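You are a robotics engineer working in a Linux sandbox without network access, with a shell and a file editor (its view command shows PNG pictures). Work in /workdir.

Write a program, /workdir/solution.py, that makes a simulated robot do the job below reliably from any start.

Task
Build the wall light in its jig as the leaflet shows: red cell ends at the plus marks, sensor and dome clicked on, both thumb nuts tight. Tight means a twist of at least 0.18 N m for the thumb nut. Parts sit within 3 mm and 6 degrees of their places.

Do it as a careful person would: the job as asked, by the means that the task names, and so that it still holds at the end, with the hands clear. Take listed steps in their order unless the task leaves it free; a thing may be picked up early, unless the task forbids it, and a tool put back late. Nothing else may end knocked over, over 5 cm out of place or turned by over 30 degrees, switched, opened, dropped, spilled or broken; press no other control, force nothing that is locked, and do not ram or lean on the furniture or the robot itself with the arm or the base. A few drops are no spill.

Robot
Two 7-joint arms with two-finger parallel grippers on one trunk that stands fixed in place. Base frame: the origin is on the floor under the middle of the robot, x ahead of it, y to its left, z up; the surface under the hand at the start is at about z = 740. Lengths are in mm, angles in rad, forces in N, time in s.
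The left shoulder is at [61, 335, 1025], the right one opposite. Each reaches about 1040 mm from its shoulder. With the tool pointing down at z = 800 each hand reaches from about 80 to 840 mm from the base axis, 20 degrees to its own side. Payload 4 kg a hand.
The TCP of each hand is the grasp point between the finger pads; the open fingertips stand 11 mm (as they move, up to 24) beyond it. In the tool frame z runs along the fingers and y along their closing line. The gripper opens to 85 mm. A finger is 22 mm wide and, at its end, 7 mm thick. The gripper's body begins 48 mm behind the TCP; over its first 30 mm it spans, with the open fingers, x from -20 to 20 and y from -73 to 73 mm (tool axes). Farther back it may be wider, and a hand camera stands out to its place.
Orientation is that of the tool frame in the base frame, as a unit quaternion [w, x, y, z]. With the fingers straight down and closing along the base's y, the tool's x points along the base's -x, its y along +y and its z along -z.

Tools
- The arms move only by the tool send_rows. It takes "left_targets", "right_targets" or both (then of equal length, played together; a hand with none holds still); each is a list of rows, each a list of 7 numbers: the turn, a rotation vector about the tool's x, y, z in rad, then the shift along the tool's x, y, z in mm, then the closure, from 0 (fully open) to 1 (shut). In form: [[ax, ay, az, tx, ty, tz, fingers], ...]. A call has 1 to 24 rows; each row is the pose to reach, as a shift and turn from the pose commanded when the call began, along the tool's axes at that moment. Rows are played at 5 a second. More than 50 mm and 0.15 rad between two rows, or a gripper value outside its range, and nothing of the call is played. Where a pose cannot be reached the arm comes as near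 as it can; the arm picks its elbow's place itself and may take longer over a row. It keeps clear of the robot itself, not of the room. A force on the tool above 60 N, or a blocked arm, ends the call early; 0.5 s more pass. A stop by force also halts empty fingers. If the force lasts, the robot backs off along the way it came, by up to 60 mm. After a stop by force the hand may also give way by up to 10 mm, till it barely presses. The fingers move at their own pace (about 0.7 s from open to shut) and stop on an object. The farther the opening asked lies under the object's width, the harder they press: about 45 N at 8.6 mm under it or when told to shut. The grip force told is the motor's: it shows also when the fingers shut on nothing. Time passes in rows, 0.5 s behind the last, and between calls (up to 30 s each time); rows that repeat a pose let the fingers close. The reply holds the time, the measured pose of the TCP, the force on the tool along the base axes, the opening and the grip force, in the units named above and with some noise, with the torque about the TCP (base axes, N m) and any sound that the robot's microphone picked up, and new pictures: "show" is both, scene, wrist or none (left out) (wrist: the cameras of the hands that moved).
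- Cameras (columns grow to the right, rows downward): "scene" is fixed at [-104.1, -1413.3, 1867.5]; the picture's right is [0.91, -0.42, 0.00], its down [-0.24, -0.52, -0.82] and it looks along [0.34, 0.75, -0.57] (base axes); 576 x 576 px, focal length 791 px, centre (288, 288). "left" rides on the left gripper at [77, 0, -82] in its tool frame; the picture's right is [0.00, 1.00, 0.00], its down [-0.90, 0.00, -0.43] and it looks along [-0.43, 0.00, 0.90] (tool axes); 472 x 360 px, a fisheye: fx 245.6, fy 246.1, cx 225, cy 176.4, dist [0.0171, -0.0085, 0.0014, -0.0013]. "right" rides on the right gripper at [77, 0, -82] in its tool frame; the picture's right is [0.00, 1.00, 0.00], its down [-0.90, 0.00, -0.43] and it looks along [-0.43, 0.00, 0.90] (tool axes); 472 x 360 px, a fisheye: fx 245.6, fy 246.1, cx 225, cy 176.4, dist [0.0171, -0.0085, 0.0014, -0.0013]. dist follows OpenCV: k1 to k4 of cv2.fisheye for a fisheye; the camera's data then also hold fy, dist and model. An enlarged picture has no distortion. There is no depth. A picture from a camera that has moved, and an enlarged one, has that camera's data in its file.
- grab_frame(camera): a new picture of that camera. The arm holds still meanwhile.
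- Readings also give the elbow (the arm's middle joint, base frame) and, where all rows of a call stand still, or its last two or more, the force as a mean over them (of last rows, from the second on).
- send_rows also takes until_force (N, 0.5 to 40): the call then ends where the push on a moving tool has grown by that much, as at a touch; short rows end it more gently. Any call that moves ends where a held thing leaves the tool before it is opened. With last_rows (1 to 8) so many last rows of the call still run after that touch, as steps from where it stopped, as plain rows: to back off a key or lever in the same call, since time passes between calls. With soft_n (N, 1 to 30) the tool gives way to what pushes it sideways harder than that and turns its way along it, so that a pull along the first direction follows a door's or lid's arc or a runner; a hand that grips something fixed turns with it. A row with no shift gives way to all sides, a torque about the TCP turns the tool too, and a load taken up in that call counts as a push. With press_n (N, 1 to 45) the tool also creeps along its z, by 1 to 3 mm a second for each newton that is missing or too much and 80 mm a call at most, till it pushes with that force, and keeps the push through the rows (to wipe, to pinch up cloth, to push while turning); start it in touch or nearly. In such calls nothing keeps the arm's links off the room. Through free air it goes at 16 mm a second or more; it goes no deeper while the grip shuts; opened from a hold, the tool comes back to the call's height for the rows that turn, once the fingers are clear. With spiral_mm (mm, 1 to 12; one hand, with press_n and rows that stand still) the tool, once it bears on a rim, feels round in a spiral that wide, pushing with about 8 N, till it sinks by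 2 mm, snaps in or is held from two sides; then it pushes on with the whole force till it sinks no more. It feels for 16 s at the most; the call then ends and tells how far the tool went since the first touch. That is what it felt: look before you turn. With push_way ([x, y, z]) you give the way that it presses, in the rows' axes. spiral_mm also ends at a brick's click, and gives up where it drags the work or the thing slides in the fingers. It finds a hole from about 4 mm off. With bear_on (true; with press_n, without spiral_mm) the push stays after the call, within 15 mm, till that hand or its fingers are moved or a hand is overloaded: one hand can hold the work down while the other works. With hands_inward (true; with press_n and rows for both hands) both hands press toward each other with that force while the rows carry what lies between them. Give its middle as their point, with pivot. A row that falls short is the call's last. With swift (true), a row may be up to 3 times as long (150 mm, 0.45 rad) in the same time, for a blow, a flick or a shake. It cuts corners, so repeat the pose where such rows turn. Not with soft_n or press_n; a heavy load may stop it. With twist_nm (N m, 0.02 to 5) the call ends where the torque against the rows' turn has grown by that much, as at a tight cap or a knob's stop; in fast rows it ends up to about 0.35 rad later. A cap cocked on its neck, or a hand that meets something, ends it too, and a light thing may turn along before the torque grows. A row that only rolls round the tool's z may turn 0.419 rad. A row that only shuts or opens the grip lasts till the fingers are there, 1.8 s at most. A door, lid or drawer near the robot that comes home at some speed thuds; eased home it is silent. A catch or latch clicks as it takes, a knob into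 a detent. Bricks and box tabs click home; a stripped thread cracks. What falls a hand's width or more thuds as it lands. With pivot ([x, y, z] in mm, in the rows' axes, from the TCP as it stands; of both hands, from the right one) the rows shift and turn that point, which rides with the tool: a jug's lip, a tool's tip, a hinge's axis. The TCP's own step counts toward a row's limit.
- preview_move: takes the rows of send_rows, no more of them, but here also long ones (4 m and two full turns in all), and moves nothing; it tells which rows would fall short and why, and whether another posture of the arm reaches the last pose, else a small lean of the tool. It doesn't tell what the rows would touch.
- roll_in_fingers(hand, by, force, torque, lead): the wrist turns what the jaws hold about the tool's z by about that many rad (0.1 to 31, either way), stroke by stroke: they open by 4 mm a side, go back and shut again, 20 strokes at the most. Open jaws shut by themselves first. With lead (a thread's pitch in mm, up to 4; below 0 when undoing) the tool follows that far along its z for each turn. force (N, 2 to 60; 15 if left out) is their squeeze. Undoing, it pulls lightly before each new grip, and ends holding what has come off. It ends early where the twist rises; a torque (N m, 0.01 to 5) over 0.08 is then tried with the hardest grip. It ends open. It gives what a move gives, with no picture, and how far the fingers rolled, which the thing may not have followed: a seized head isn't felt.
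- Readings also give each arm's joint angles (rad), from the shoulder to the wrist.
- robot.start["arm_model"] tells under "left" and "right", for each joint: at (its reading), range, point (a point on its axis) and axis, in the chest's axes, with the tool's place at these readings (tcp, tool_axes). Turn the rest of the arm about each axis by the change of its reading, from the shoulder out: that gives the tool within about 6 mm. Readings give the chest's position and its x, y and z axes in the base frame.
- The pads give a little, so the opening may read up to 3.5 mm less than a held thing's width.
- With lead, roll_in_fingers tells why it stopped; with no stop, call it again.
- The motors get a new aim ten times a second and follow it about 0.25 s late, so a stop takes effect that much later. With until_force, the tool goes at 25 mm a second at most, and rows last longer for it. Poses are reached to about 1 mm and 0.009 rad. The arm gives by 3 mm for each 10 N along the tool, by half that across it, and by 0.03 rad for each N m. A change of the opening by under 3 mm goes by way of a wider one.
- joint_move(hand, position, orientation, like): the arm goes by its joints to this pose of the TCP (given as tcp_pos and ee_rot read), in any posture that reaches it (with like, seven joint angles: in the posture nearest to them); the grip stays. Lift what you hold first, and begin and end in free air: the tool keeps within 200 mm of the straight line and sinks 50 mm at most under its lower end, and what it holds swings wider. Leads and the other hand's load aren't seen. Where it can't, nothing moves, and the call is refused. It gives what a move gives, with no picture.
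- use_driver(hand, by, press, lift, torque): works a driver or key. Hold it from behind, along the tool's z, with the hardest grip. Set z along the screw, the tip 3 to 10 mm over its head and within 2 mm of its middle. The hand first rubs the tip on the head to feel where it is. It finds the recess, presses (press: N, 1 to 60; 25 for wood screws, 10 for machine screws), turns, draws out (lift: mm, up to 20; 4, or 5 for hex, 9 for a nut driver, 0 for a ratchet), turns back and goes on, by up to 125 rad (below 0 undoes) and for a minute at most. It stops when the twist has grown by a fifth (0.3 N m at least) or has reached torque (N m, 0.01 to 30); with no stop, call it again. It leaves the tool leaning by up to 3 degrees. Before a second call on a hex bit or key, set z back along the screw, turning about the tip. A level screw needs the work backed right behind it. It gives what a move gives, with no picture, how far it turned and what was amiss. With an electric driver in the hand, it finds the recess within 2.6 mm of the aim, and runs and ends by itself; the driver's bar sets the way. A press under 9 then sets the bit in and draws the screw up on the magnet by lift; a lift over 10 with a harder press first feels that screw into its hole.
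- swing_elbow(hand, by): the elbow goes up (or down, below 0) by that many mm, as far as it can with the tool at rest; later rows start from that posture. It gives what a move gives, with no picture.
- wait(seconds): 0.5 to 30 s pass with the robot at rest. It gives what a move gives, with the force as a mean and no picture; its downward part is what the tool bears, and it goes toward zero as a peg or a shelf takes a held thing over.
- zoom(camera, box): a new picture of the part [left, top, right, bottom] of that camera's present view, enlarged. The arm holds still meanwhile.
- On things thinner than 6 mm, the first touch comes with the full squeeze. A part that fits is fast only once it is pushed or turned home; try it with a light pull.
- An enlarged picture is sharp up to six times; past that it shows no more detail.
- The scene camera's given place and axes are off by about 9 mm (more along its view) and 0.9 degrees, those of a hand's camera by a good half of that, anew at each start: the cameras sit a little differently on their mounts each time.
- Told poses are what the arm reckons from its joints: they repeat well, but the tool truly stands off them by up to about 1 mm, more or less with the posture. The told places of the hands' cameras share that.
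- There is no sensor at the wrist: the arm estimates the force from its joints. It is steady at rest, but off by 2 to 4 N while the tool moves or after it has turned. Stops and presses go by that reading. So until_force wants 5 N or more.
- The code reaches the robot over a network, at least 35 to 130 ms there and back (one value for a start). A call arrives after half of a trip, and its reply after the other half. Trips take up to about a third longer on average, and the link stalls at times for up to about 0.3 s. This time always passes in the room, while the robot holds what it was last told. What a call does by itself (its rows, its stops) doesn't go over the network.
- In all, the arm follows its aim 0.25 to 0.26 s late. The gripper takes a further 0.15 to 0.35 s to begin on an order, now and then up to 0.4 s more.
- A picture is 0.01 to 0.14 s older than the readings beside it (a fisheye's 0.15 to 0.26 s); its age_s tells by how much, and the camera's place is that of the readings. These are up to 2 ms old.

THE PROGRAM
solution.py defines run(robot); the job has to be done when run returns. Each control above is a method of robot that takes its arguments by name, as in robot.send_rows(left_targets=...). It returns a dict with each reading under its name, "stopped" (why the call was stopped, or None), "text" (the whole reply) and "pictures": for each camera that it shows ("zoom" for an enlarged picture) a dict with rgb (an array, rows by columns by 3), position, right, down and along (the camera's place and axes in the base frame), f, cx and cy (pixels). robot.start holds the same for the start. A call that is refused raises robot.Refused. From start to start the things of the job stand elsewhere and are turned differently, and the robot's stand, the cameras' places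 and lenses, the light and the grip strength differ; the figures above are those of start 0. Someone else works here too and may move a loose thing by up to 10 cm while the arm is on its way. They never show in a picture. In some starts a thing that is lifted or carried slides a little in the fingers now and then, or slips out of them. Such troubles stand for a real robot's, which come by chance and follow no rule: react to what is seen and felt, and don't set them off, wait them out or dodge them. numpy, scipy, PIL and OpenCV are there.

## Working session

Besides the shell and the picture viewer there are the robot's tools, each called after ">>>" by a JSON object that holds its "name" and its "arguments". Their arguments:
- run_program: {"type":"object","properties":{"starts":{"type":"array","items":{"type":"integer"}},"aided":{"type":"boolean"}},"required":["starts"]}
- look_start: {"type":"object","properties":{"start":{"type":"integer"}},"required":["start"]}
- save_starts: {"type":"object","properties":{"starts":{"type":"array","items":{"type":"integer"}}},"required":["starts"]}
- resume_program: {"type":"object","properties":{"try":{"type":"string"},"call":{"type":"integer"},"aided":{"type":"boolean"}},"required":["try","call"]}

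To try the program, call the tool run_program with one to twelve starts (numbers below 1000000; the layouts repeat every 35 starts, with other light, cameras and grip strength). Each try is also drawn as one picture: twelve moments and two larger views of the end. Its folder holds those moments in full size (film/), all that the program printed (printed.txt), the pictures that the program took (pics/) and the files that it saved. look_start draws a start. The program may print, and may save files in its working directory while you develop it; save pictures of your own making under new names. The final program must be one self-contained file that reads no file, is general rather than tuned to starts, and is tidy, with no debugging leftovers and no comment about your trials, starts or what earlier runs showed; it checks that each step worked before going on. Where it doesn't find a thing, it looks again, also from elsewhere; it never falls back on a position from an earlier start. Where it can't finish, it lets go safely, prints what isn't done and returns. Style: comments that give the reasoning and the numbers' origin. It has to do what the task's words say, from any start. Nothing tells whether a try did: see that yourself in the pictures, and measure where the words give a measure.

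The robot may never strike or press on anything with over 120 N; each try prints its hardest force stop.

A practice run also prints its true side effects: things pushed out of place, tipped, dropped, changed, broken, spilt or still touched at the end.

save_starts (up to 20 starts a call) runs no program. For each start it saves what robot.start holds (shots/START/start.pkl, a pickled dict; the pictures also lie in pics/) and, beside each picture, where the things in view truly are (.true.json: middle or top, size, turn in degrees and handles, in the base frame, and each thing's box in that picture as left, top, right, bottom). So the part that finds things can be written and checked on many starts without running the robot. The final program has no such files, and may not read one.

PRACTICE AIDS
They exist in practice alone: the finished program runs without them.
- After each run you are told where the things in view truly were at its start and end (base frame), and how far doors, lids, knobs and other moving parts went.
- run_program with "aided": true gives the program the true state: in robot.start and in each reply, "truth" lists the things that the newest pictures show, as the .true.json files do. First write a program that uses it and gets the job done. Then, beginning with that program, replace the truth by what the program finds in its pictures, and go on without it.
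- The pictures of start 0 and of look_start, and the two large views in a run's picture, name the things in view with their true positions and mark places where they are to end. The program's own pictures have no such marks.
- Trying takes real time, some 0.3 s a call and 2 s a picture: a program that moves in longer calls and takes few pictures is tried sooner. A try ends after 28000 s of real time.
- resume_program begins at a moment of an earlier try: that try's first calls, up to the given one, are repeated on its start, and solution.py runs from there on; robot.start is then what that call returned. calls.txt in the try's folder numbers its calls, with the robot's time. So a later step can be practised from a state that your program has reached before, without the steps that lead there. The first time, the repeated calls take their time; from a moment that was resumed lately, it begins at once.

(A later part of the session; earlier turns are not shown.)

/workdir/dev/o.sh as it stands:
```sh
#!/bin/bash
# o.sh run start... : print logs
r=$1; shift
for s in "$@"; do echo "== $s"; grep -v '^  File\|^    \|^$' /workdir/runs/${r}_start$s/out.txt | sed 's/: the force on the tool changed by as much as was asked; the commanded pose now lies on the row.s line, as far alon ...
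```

```bash
cd /workdir; ls; wc -l src/*.py; ls dev; cat dev/build.py dev/fast.py dev/hook.py dev/s.sh dev/r.sh
```

```text
dev
pics
runs
shots
solution.py
src
src_v2_020
src_v2_025
start0
tmp
  191 src/01_geometry.py
  174 src/02_parts.py
  202 src/03_vision.py
  237 src/04_find.py
  239 src/05_arm.py
  207 src/06_plan.py
  224 src/07_bench.py
  369 src/08_job.py
 1843 total
base0.py
base1.py
build.py
cal1.py
cal2.py
cal3.py
cal4.py
core.py
dim1.py
dim2.py
dim3.py
ed.py
exp.py
fast.py
hook.py
ik.py
mont.py
o.sh
r.sh
s.sh
sv.py
t.py
t1.py
t10.py
t11.py
t12.py
t13.py
t14.py
t15.py
t16.py
t17.py
t18.py
t19.py
t2.py
t20.py
t21.py
t22.py
t23.py
t24.py
t25.py
t26.py
t27.py
t3.py
t4.py
t5.py
t6.py
t7.py
t8.py
t9.py
tools.py
tr.py
tri1.py
vis0.py
"""usage: build.py [dev_file ...]  -> solution.py (core + dev files); always writes dev/core.py"""
import glob,sys
core=''.join(open(f).read() for f in sorted(glob.glob('/workdir/src/0*.py'))).rstrip()+'\n'
open('/workdir/dev/core.py','w').write(core)
if __name__=='__main__':
    open('/workdir/solution.py','w').write(core+''.join('\n\n'+open('/workdir/dev/'+f).read() for f in sys.argv[1:]))
# dev only: leave the nuts on their studs unscrewed
def _screw(job, arm, step): arm.load = None; job.tight.add(step)
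Job.screw = _screw
_seat = Job.seat
Job.seat = lambda job, step: raised(_seat(job, step), 5.2 * (step in job.tight))
# ======== development logging (not part of the final program)
import pickle as _pk, time as _time, traceback as _tb, builtins as _bi, os as _os
np.set_printoptions(suppress=True, precision=2, linewidth=220)
_out = open('out.txt', 'w'); _V = []; _F = []; _N = [0, 0.0]; _R = []
def _say(*a): _bi.print(f'[{_N[0]} {_N[1]:.0f}]', *a, file=_out, flush=True)
def print(*a): _say('PRINT', *a)
def _six(T): return f'{T[:3,3].round(2)} {(turn_of(T)*1000).round().astype(int)}'
class _Robot:
    def __init__(s, r): s._r = r; s.start = r.start; s.Refused = r.Refused
    def __getattr__(s, n):
        f = getattr(s._r, n)
        def g(**k):
            _N[0] += 1; r = f(**k); _R.append((n, k, r)); _N[1] = r.get('time', _N[1]) or _N[1]
            ex = [l for l in r['text'].split('\n') if l and not l.startswith(('time', 'left_', 'right_', 'chest', 'left joints allow', 'right joints allow'))]
            if ex and n not in ('zoom', 'grab_frame') and not k.get('show'): _say('   >', n, {a: b for a, b in k.items() if 'targets' not in a and a != 'push_way'}, ' / '.join(ex)[:400])
            return r
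        return g
def _wrap(obj, name, after=None, before=None):
    f = obj[name] if isinstance(obj, dict) else getattr(obj, name, None)
    if f is None: return
    def g(*a, **k):
        b = before(*a, **k) if before else None
        r = f(*a, **k)
        if after: after(r, b, *a, **k)
        return r
    obj.__setitem__(name, g) if isinstance(obj, dict) else setattr(obj, name, g)
def _view(v, b, arm, pic): v.id = len(_V); _V.append(dict(pic=pic, hand=v.hand, width=v.width, mount=arm.mount, side=arm.side, call=_N[0]))
_wrap(Arm, 'view', _view)
def _state(job): return [(t.kind.name, t.pose, t in job.fixed) for t in job.fixed + job.loose]
def _meas(r, g, job, view, thing, spread, spans=None):
    _F.append(dict(view=view.id, kind=thing.kind.name, guess=g, at=r[0], match=r[1], spread=spread, spans=spans, others=[(t.kind.name, t.pose) for t in job.fixed + job.loose if t is not thing]))
    _say(f'  fit#{len(_F)-1} v{view.id} {thing.kind.name} m={r[1]:.2f} d={_six(inv(g) @ r[0])} z={r[0][2,3]:.1f}')
_wrap(Job, 'measure', _meas, lambda job, view, thing, *a, **k: thing.pose)
_wrap(Job, 'pick', lambda r, b, job, t, p: _say(f'  gripped w={p.arm.width} dheld={_six(inv(p.hold.held) @ p.arm.held)} F={p.arm.force}'))
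_wrap(Job, 'inspect', None, lambda job, t, p: _say(f'PICK {t.kind.name} {t.middle.round()} tilt={np.degrees(tilt_of(t.pose)):.0f} {p.arm.side} cost={p.cost:.1f} open={p.opening:.0f} lean={np.degrees(lean_and_yaw(inv(p.hold.held))[0]).round()} yaw={np.degrees(lean_and_yaw(p.hand)[1]):.0f}'))
_wrap(Job, 'survey', lambda r, b, job: (_say('SURVEY', round(job.table, 1), ' '.join(f'{t.kind.name.split()[-1]}({t.middle[0]:.0f},{t.middle[1]:.0f}){t.score:.1f}' for t in job.fixed + job.loose))))
_wrap(Arm, 'lower', lambda r, b, arm, goal, *a, **k: _say(f'  lowered err={(arm.pose[:3,3]-goal[:3,3]).round(1)} {(turn_of(arm.pose @ inv(goal))*1000).round().astype(int)} F={arm.force}'))
_wrap(Arm, 'roll', lambda r, b, arm, *a, **k: _say(f'  rolled d={(arm.pose[:3,3]-b).round(1)} F={arm.force} T={_R[-1][2][arm.side+"_torque"]}'), lambda arm, *a, **k: arm.pose[:3, 3])
_wrap(Job, 'insert', lambda r, b, job, arm, step, *a: _say(f'INSERT {step.kind.name} ok={r} calls={_N[0]-b}'), lambda *a: _N[0])
_wrap(Job, 'check_hold', lambda r, b, job, arm, *a: _say(f'  hold d={_six(inv(nearest_alike(arm.load.kind, b, arm.held)) @ arm.held)}'), lambda job, arm, *a: arm.held)
_wrap(Job, 'put_down', None, lambda job, arm, spots: _say('PUTDOWN', spots[0][:3, 3].round()))
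_wrap(Job, 'look_at_seat', lambda r, b, job, arm, t, step: _say(f'SEAT {t.kind.name} shows={r} sits={job.sits(t, step)} off={_six(inv(nearest_alike(t.kind, job.seat(step), t.pose)) @ t.pose)}'))
_X = []
def _exam(r, b, job, kind, spot):
    _X.append(dict(views=[len(_V) - 2, len(_V) - 1], kind=kind.name, spot=spot, things=_state(job), table=job.table, at=r and r.pose, truth=_R[-1][2].get('truth')))
    _say(f'EXAMINE#{len(_X)-1} v{len(_V)-1} {kind.name} {spot.round()} ->', r and f'{r.middle.round(1)} tilt={np.degrees(tilt_of(r.pose)):.0f} m={r.score-1:.2f}', f'cpu={_time.process_time()-b:.0f}')
_wrap(Job, 'examine', _exam, lambda *a: _time.process_time())
_S = {}; _ALL = list(STEPS)
def _snap(job, step, *a):
    k = _ALL.index(step); things = job.fixed + job.loose
    _say(f'STEP {k} {step.kind.name}')
    _S[_N[0]] = dict(things=_state(job), scores=[t.score for t in things], done={_ALL.index(s): things.index(t) for s, t in job.done.items()}, clicks=job.call.clicks, tight=[_ALL.index(s) for s in job.tight], arms=[(a.mount, a.asked) for a in job.arms], table=job.table, room=job.room_map, foreign=job.foreign)
_wrap(Job, 'attempt', None, _snap)
_wrap(Arm, 'lift_elbow', lambda r, b, arm: _N[0] > b[0] and _say('  elbow', b[1], '->', arm.elbow), lambda arm: (_N[0], arm.elbow))
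RESUME = None  # (run, call number in out.txt)
def _restore(job, snap):
    kinds = {k.name: k for k in KIT}
    job.table, job.room_map, job.call.clicks, job.tight = snap['table'], snap['room'], snap['clicks'], {_ALL[k] for k in snap['tight']}
    job.foreign = snap.get('foreign', job.foreign)
    for a, s in zip(job.arms, snap['arms']): a.mount, a.asked = s
    for (n, p, fx), sc in zip(snap['things'], snap['scores']): (job.fixed if fx else job.loose).append(Thing(kinds[n], p, sc))
    job.done = {_ALL[k]: job.fixed[i] for k, i in snap['done'].items()}
_run = run
def run(robot):
    t0 = _time.time()
    try:
        if RESUME:
            Job.survey = lambda job: _restore(job, _pk.load(open(f'/workdir/runs/{RESUME[0]}/log.pkl', 'rb'))['snaps'][RESUME[1]])
        _run(_Robot(robot))
    except Exception:
        _say(_tb.format_exc())
    finally:
        _say('END real', round(_time.time() - t0), 'cpu', round(_time.process_time())); _pk.dump(dict(views=_V, fits=_F, snaps=_S, calls=_R, start=robot.start, exams=_X), open('log.pkl', 'wb'))
_wrap(Job, 'register', lambda r, b, job, v, spot, part: _say(f'  reg v{v.id} err={(apply(r, spot) - spot).round(1)} {yaw_of(r)*1000:.0f} m={_LAST[0]:.2f}'))
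_LAST = [0]
_wrap(globals(), 'fit', lambda r, b, *a, **k: _LAST.__setitem__(0, r[1]))
_wrap(Job, 'see_seat', lambda r, b, job, v, step, part: _say(f'  carrier d={_six(inv(b) @ job.seat(step))} m={_LAST[0]:.2f}'), lambda job, v, step, part: job.seat(step))
#!/bin/bash
for d in /workdir/runs/$1_start*; do echo "== ${d##*start}"; grep -E 'PRINT|EXAMINE|PUTDOWN|END|Error|sits=False|ok=False|calls=([5-9]|[1-9][0-9])|FAULT|thud|pop|crack' $d/out.txt | grep -v "> None" | sed 's/  */ /g' | sed 's/; the commanded pose.*//' | cut -c1-${3:-170} | head -${2:-25}; done
#!/bin/bash
./o.sh $1 $2 | awk -F'[][ ]' -v a=$3 -v b=$4 '$2>=a && $2<=b' | grep -v "TOUCH$" | sed 's/; the commanded pose.*//; s/  */ /g; s/reflector //; s/lamp strip/strip/; s/back case/case/; s/thumb //' | cut -c1-190
```

```bash
cd /workdir; cat src/01*.py src/02*.py
```

```text
"""Build the sensor wall light in its jig, in the order of the leaflet.

Every part has a model of its edges. The hand cameras first find the parts by colour and outline,
then the model is fitted to a close-up: before the grip, in the hand above the seat, and in the seat
after letting go. Lengths are in mm, angles in rad, forces in N; a pose is a 4 x 4 matrix.
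"""
import contextlib
import functools
import itertools
import re
import typing

import cv2
import numpy as np
from numpy.linalg import inv, norm
from scipy import ndimage, sparse
from scipy.spatial import cKDTree
from scipy.spatial.transform import Rotation

UP = np.array([0.0, 0.0, 1.0])


# ---------------------------------------------------------------------------------------- geometry

def pose(shift=(0, 0, 0), turn=(0, 0, 0)):
    """A pose from a position and a rotation, which is a vector or a matrix."""
    turn = np.array(turn, float)
    T = np.eye(4)
    T[:3, :3] = turn if turn.ndim == 2 else cv2.Rodrigues(turn)[0]
    T[:3, 3] = shift
    return T


def flat(x=0.0, y=0.0, z=0.0, yaw=0.0):
    return pose((x, y, z), (0, 0, yaw))


def nudge(six):
    return pose(six[:3], six[3:6])


def raised(T, height):
    return flat(z=height) @ T


def apply(T, points):
    """Points carried by a pose, or by each of a stack of poses."""
    points = np.asarray(points, float)
    if T.ndim == 2:
        return points @ T[:3, :3].T + T[:3, 3]
    return points @ T[:, :3, :3].transpose(0, 2, 1) + T[:, None, :3, 3]


def unit(v):
    return v / (norm(v, axis=-1, keepdims=True) + 1e-12)


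def wrap(angle, period=2 * np.pi):
    return (angle + period / 2) % period - period / 2


def turn_of(T):
    return Rotation.from_matrix(T[:3, :3]).as_rotvec()


def swing(a, b):
    """The shortest turn that takes direction a to direction b."""
    axis = np.cross(a, b)
    return unit(axis) * np.arctan2(norm(axis), np.dot(a, b))


def yaw_of(T):
    return np.arctan2(T[1, 0], T[0, 0])


def tilt_of(T):
    return np.arccos(np.clip(T[2, 2], -1, 1))


def close(a, b, distance, angle):
    return norm(a[:3, 3] - b[:3, 3]) < distance and norm(turn_of(inv(a) @ b)) < angle


def ramp(value, zero, one):
    return np.clip((value - zero) / (one - zero), 0, 1)


def rect(length, width, z, x=0.0, y=0.0):
    return np.array([[x + a * length / 2, y + b * width / 2, z] for a, b in ((1, -1), (1, 1), (-1, 1), (-1, -1))])


def disc(diameter, z, x=0.0, y=0.0, n=32):
    """A polygon whose sides touch the circle, since edges are sampled at the middle of the sides."""
    a = np.arange(n) * 2 * np.pi / n
    r = diameter / 2 / np.cos(np.pi / n)
    return np.c_[x + r * np.cos(a), y + r * np.sin(a), np.full(n, z)]


class Chart:
    """A grid over a part of the bench: rows run along x, columns along y."""

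    def __init__(self, low, high, cell):
        self.low, self.cell = np.array(low[:2], float), cell
        self.size = tuple(4 * np.ceil((high[:2] - self.low) / cell / 4).astype(int))

    def points(self, z):
        return np.dstack([np.moveaxis(np.indices(self.size), 0, -1) * self.cell + self.low, np.full(self.size, z)])

    def fill(self, image, points, value):
        corners = ((points[:, :2] - self.low) / self.cell * 16)[:, ::-1].round().astype(np.int32)
        cv2.fillConvexPoly(image, cv2.convexHull(corners), float(value), shift=4)

    def read(self, image, points):
        cells = np.clip(((points[..., :2] - self.low) / self.cell).round().astype(int), 0, np.array(self.size) - 1)
        return image[cells[..., 0], cells[..., 1]]


class Shape:
    """Convex solids, and points along their edges, each with the normals of the faces that meet there."""

    def __init__(self, step=1.0):
        self.step = step
        self.solids = []
        self.edges = np.zeros((0, 4, 3))  # point, tangent, normal, normal

    def _sample(self, lines):
        counts = np.clip(np.round(norm(lines[:, 1] - lines[:, 0], axis=1) / self.step), 1, 70).astype(int)
        share = np.concatenate([(np.arange(k) + 0.5) / k for k in counts])[:, None]
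        a, b, first, second = np.repeat(lines, counts, 0).transpose(1, 0, 2)
        self.edges = np.r_[self.edges, np.stack([a + share * (b - a), unit(b - a), first, second], 1)]

    def loft(self, *rings, at=None, edges=True, solid=True):
        """Add the solid through these rings, which run anticlockwise and are listed from the bottom up."""
        here = np.array(rings) if at is None else apply(at, rings)
        after = np.roll(here, -1, 1)
        sides = unit(np.cross(after[:-1] - here[:-1], here[1:] - here[:-1]))
        top = np.broadcast_to(unit(np.cross(here[0, 1] - here[0, 0], here[0, 2] - here[0, 1])), here[:1].shape)
        faces = np.concatenate([-top, sides, top])
        if edges:
            self._sample(np.stack([here, after, faces[:-1], faces[1:]], 2).reshape(-1, 4, 3))
            self._sample(np.stack([here[:-1], here[1:], sides, np.roll(sides, 1, 1)], 2).reshape(-1, 4, 3))
        if solid:
            normals = np.r_[faces[0, :1], sides.reshape(-1, 3), faces[-1, :1]]
            through = np.r_[here[0, :1], here[:-1].reshape(-1, 3), here[-1, :1]]
            self.solids.append((normals, (normals * through).sum(1), here.reshape(-1, 3)))
        return self

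    def box(self, length, width, bottom, top, x=0.0, y=0.0, **how):
        return self.loft(rect(length, width, bottom, x, y), rect(length, width, top, x, y), **how)

    def lathe(self, *profile, x=0.0, n=32, **how):
        """Add a round solid; the profile lists (diameter, height)."""
        return self.loft(*[disc(d, z, x, n=n) for d, z in profile], **how)

    def mark(self, ring, at=np.eye(4)):
        """Add an outline that lies on a face: a hole or a print."""
        ring = apply(at, ring)
        up = np.broadcast_to(at[:3, 2], ring.shape)
        self._sample(np.stack([ring, np.roll(ring, -1, 0), up, 0 * up], 1))
        return self

    def include(self, other, at):
        """Add another shape at a pose."""
        edges = other.edges @ at[:3, :3].T
        edges[:, 0] += at[:3, 3]
        self.edges = np.r_[self.edges, edges]
        for normals, offsets, corners in other.solids:
            turned = normals @ at[:3, :3].T
            self.solids.append((turned, offsets + turned @ at[:3, 3], apply(at, corners)))

    def hides(self, points, eye):
        """Which points lie behind one of the solids, seen from the eye."""
        way = unit(eye - points)
        hidden = np.zeros(len(points), bool)
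        for normals, offsets, corners in self.solids:
            middle = corners.mean(0)
            near = np.flatnonzero((way @ (eye - middle)) ** 2
                                  > ((eye - middle) ** 2).sum() - ((corners - middle) ** 2).sum(1).max())
            rate = way[near] @ normals.T
            cut = (offsets - 0.05 - points[near] @ normals.T) / np.where(abs(rate) < 1e-9, 1e-9, rate)
            hidden[near] |= np.where(rate < 0, cut, 0).max(1, initial=0) < np.where(rate >= 0, cut, 1e9).min(1)
        return hidden

    def outline(self, eye):
        """Points and tangents of the silhouettes and creases that the eye sees."""
        point, _, first, second = self.edges.transpose(1, 0, 2)
        a, b = ((eye - point) * first).sum(1) > 0, ((eye - point) * second).sum(1) > 0
        seen = self.edges[(a != b) | (a & ((first * second).sum(1) < 0.82)), :2]
        return seen[~self.hides(seen[:, 0], eye)]


# ------------------------------------------------------------------------------------------- parts
# All sizes are measured from close-ups. A part's frame lies in the middle of its underside, x along it.

BOTH = (1, -1)
STUDS = (127, -127)
LEDS = (96, 65, 34, -34, -65, -96)
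BAYS = (55.5, -13.5, -82.5)


def jig_shape():
    shape = Shape(1.5).box(329, 88.7, -6, -0.6, edges=False).mark(rect(329, 88.7, -0.6))
    for a in BOTH:
        for length, width, x, y in [(10.3, 39.7, 145.5 * a, 0)] + [(23.7, 10.3, 114.8 * a, 32.7 * b) for b in BOTH]:
            shape.loft(rect(length, width, 0, x, y), rect(length, width, 7.85, x, y),
                       rect(length - 5.6, width - 5.6, 10.75, x, y))
        for b in BOTH:
            shape.mark(disc(8.4, 0.3, 155.5 * a, 35.9 * b, 16))
    return shape


def rack_shape():
    shape = Shape(1.5).box(134, 80, 0, 4)
    for x, a, b in itertools.product((-44, 0, 44), BOTH, BOTH):
        shape.box(3, 6, 4, 12, x + 11.2 * a, 22 * b)
    return shape


def case_shape():
    """The board's bay and the plus marks are toward +x."""
    shape = Shape().box(279, 53, 0, 3.6, edges=False)
    for a, x in zip(BOTH, STUDS):
        shape.box(279.8, 2.8, 0.2, 11.4, y=25.5 * a).box(2.8, 48.2, 0.2, 11.4, 138.5 * a)
        shape.box(24.8, 2, 3.6, 9.7, 104.9, 19.55 * a)
        shape.loft(rect(17.7, 46.4, 3.6, x), rect(17.7, 46.4, 22.1, x), rect(13.1, 41.8, 25.1, x))
        shape.lathe((5, 25), (5, 46.5), x=x, n=16).lathe((5, 46.5), (5, 60.1), (3, 61.3), x=x, n=16)
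    for x in (-116.9, -48, 20.9, 89.8):
        shape.box(2.7, 24.9, 3.6, 17.55, x)
    arm = np.array([[4.05, -1.25, 3.7], [4.05, 1.25, 3.7], [1.25, 1.25, 3.7]])
    plus = np.concatenate([apply(flat(yaw=k * np.pi / 2), arm) for k in range(4)])
    for x in BAYS:
        for a, b in itertools.product(BOTH, BOTH):
            shape.box(5.8, 2.8, 3.6, 12.9, x + 22 * a, 11.1 * b)
        for y in (-18.5, 0, 18.5):
            shape.mark(plus, flat(x + 27, y))
    return shape


def board_shape():
    shape = Shape(0.7).box(25.5, 35.9, 0.1, 1.6).box(13.7, 13.7, 1.6, 18)
    for a, b in itertools.product(BOTH, BOTH):
        shape.box(5.9, 4, 1.6, 3, 6 * a, 13 * b)
    return shape


def cell_shape():
    """The red end is toward +x; as a solid of its own it gives an edge where the colour changes."""
    plus, minus = (pose((0, 0, 9), (0, side * np.pi / 2, 0)) for side in BOTH)
    return (Shape().lathe((15.9, -31.6), (18.35, -30.8), (18.35, 20.35), at=plus).mark(disc(12.5, 31.7), minus)
            .lathe((18.4, 20.35), (18.4, 31.6), (16.5, 32.4), at=plus).mark(disc(6.4, 33.2, n=16), plus))


def strip_shape():
    shape = Shape().box(268.8, 40, 0, 1.6)
    for a, x in zip(BOTH, STUDS):
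        shape.mark(disc(6.05, 1.6, x, n=16)).box(24.6, 1.8, 1.6, 4.8, y=11.4 * a).box(1.8, 24.6, 1.6, 4.8, 11.4 * a)
    for x in LEDS:
        shape.lathe((9.05, 1.6), (9.05, 2.9), (5.2, 6.15), x=x, n=24)
    return shape


def cup_shape():
    underside = pose(turn=(np.pi, 0, 0))
    return Shape().lathe((26.7, 0), (26.9, 16.1)).mark(disc(24.3, 16.1)).mark(disc(11, 0), underside)


def lens_shape():
    shape = Shape().box(91.9, 32.75, 8.6, 10.4)
    for x in (-31, 0, 31):
        shape.lathe((12, 0), (20, 8.6), x=x, n=12, edges=False)
    return shape


def hood_shape():
    shape = Shape().box(280, 54, 0, 37).lathe((20.7, 37), (20.7, 39.85), (18.6, 40.9)).mark(disc(14.5, 40.9))
    for x in STUDS:
        shape.mark(disc(6.2, 37, x, n=16))
    for x in LEDS:
        shape.mark(disc(23.7, 37, x))
    return shape


def nut_shape():
    """The knob's side is fluted, so of the knob only the top has a clean rim."""
    return (Shape(0.7).lathe((13.5, 0), (13.5, 5)).lathe((25, 5), (24.05, 14.6), edges=False)
            .lathe((24.05, 14.4), (24.05, 14.6), solid=False).mark(disc(5.6, 14.6)))


def tip_reach(width):
    """How far the fingertips stand beyond the TCP: they ride on 57.5 mm links, at 11 mm when open."""
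    return np.sqrt(57.5 ** 2 - (width / 2 - 5.5) ** 2) - 33


@functools.lru_cache(None)
def hand_shape(width):
    """What the gripper hides from its camera at this opening, in the tool frame and a little oversize."""
    inner, tip = width / 2 - 0.4, tip_reach(width)
    shape = Shape().box(62, 76, -110, -62, edges=False)
    for side in (flat(), flat(yaw=np.pi)):
        def section(depth, near, far, z):
            return rect(depth, far - near, z, y=(near + far) / 2)
        shape.loft(section(23, inner, inner + 7, tip - 38), section(23, inner, inner + 7, tip - 2), at=side, edges=False)
        shape.loft(section(29, inner + 4, inner + 16, tip - 38), section(24, inner + 4, inner + 15, tip - 7),
                   at=side, edges=False)
        shape.loft(section(41, 5, 78, -85), section(41, inner, inner + 38, tip - 45),
                   section(41, inner, inner + 18, tip - 35), at=side, edges=False)
    return shape


# The side of the two shut pads that faces the camera: a mark whose place in the tool frame never changes.
PAD_SIDE = pose((11, 0, 4.5), (0, np.pi / 2, 0))
PADS = Shape(0.3).mark(rect(34, 11.31, 0)).mark(rect(34, 1.5, 0))
FINGERS = Shape(0.3).mark(np.array([(16.9, 11.8, 0), (-4, 12, 0), (-8.3, 9.8, 0), (-8.3, -9.8, 0), (-4, -12, 0), (16.9, -11.8, 0)]))


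class Kind:
    """A sort of thing. `paint` lists (colour, outline) as it looks from above; `ways` is how many turns about
    z look alike, 0 for a round thing; `crisp` is the support that its edges get where they truly are."""

    def __init__(self, name, shape, paint, ways, crisp):
        self.name, self.shape, self.paint, self.ways, self.crisp = name, shape, paint, ways, crisp
        self.corners = np.concatenate([solid[2] for solid in shape.solids])
        self.radius = norm(self.corners[:, :2], axis=1).max()
        self.height = self.corners[:, 2].max()


JIG = Kind('jig', jig_shape(), [('pale', rect(329, 88, 0))], 2, 0.35)
RACK = Kind('rack', rack_shape(), [('grey', rect(134, 80, 0))], 2, 0.3)
CASE = Kind('back case', case_shape(), [('grey', rect(280, 54, 0))], 1, 0.25)
BOARD = Kind('driver board', board_shape(), [('resin', rect(25, 35, 0)), ('grey', rect(14, 14, 0))], 2, 0.28)
CELL = Kind('cell', cell_shape(), [('blue', rect(53, 18, 0, -6)), ('red', rect(12, 18, 0, 26.5))], 1, 0.55)
STRIP = Kind('lamp strip', strip_shape(), [('white', rect(267, 40, 0))], 2, 0.35)
SENSOR = Kind('sensor', Shape(0.7).box(19.9, 19.9, 0.2, 14).lathe((8.9, 14), (8.9, 17.4)),
              [('orange', rect(20, 20, 0)), (None, disc(9, 0))], 4, 0.45)
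CUP = Kind('reflector cup', cup_shape(), [('plain', disc(27, 0)), ('glitter', disc(15, 0))], 0, 0.52)
LENS = Kind('lens', lens_shape(), [('haze', rect(92, 33, 0))], 2, 0.6)
HOOD = Kind('hood', hood_shape(), [('yellow', rect(280, 54, 0))] + [(None, disc(24, 0, x)) for x in LEDS], 2, 0.45)
NUT = Kind('thumb nut', nut_shape(), [('black', disc(25, 0))], 0, 0.5)
DOME = Kind('dome', Shape(0.7).lathe((25.9, 0.2), (25.9, 8.9), (23.1, 13.9), (20.7, 15.9), (16, 17.3), (8, 18.8)),
            [('pale', disc(24, 0))], 0, 0.64)
STUD = Kind('stud', Shape(0.3).lathe((5, 0), (5, 11.1), (3, 12.3)), [], 0, 0.4)  # what stands out of the hood

KIT = {JIG: 1, RACK: 1, CASE: 1, BOARD: 1, CELL: 3, STRIP: 1, SENSOR: 1, CUP: 6, LENS: 2, HOOD: 1, NUT: 2, DOME: 1}
RESTS_AT = {JIG: 5.8, STRIP: 12}  # above the bench: the jig's frame is on top of its plate, the strip lies on two rests


class Grip(typing.NamedTuple):
    """How a part is held: the fingers close along its y."""
    width: float
    middle: float  # height of the faces that the pads press on
    tips: float  # height of the fingertips, which must clear both the bench and the part's seat
    entry: float  # how far above its seat the part is clear of what guides it
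    slide: float = 0  # how far off its middle it may be held
    roll: float = 0  # how far the hand may lean across the closing line before the higher finger misses it


GRIPS = {CASE: Grip(54, 6.5, 1.5, 11, 30, 0.07), BOARD: Grip(14, 12, 6, 21), CELL: Grip(18.2, 9, 1.5, 14, 5, 0.2),
         STRIP: Grip(40, 0.8, -9, 37, 30, 0.12), SENSOR: Grip(20, 10, 6, 3.5), CUP: Grip(26.8, 9, 3, 5),
         LENS: Grip(33, 9.5, 1, 8, 15, 0.15), HOOD: Grip(54, 27, 16, 50, 30, 0.2),
         NUT: Grip(25.2, 9.5, 4, 13), DOME: Grip(25.8, 5, 1.5, 4)}
SOCKET = Grip(24.6, 3.2, 1.7, 37)  # the pads slide off the thin edge of a strip that lies flat on the mat
STUD_BLOCK = Grip(19, 17, 13, 0)  # a case that lies too far out is fetched nearer by one of these,
RAKE = Grip(25, 9.5, 2.5, 0)  # and such a lens is drawn nearer with the open fingers
```

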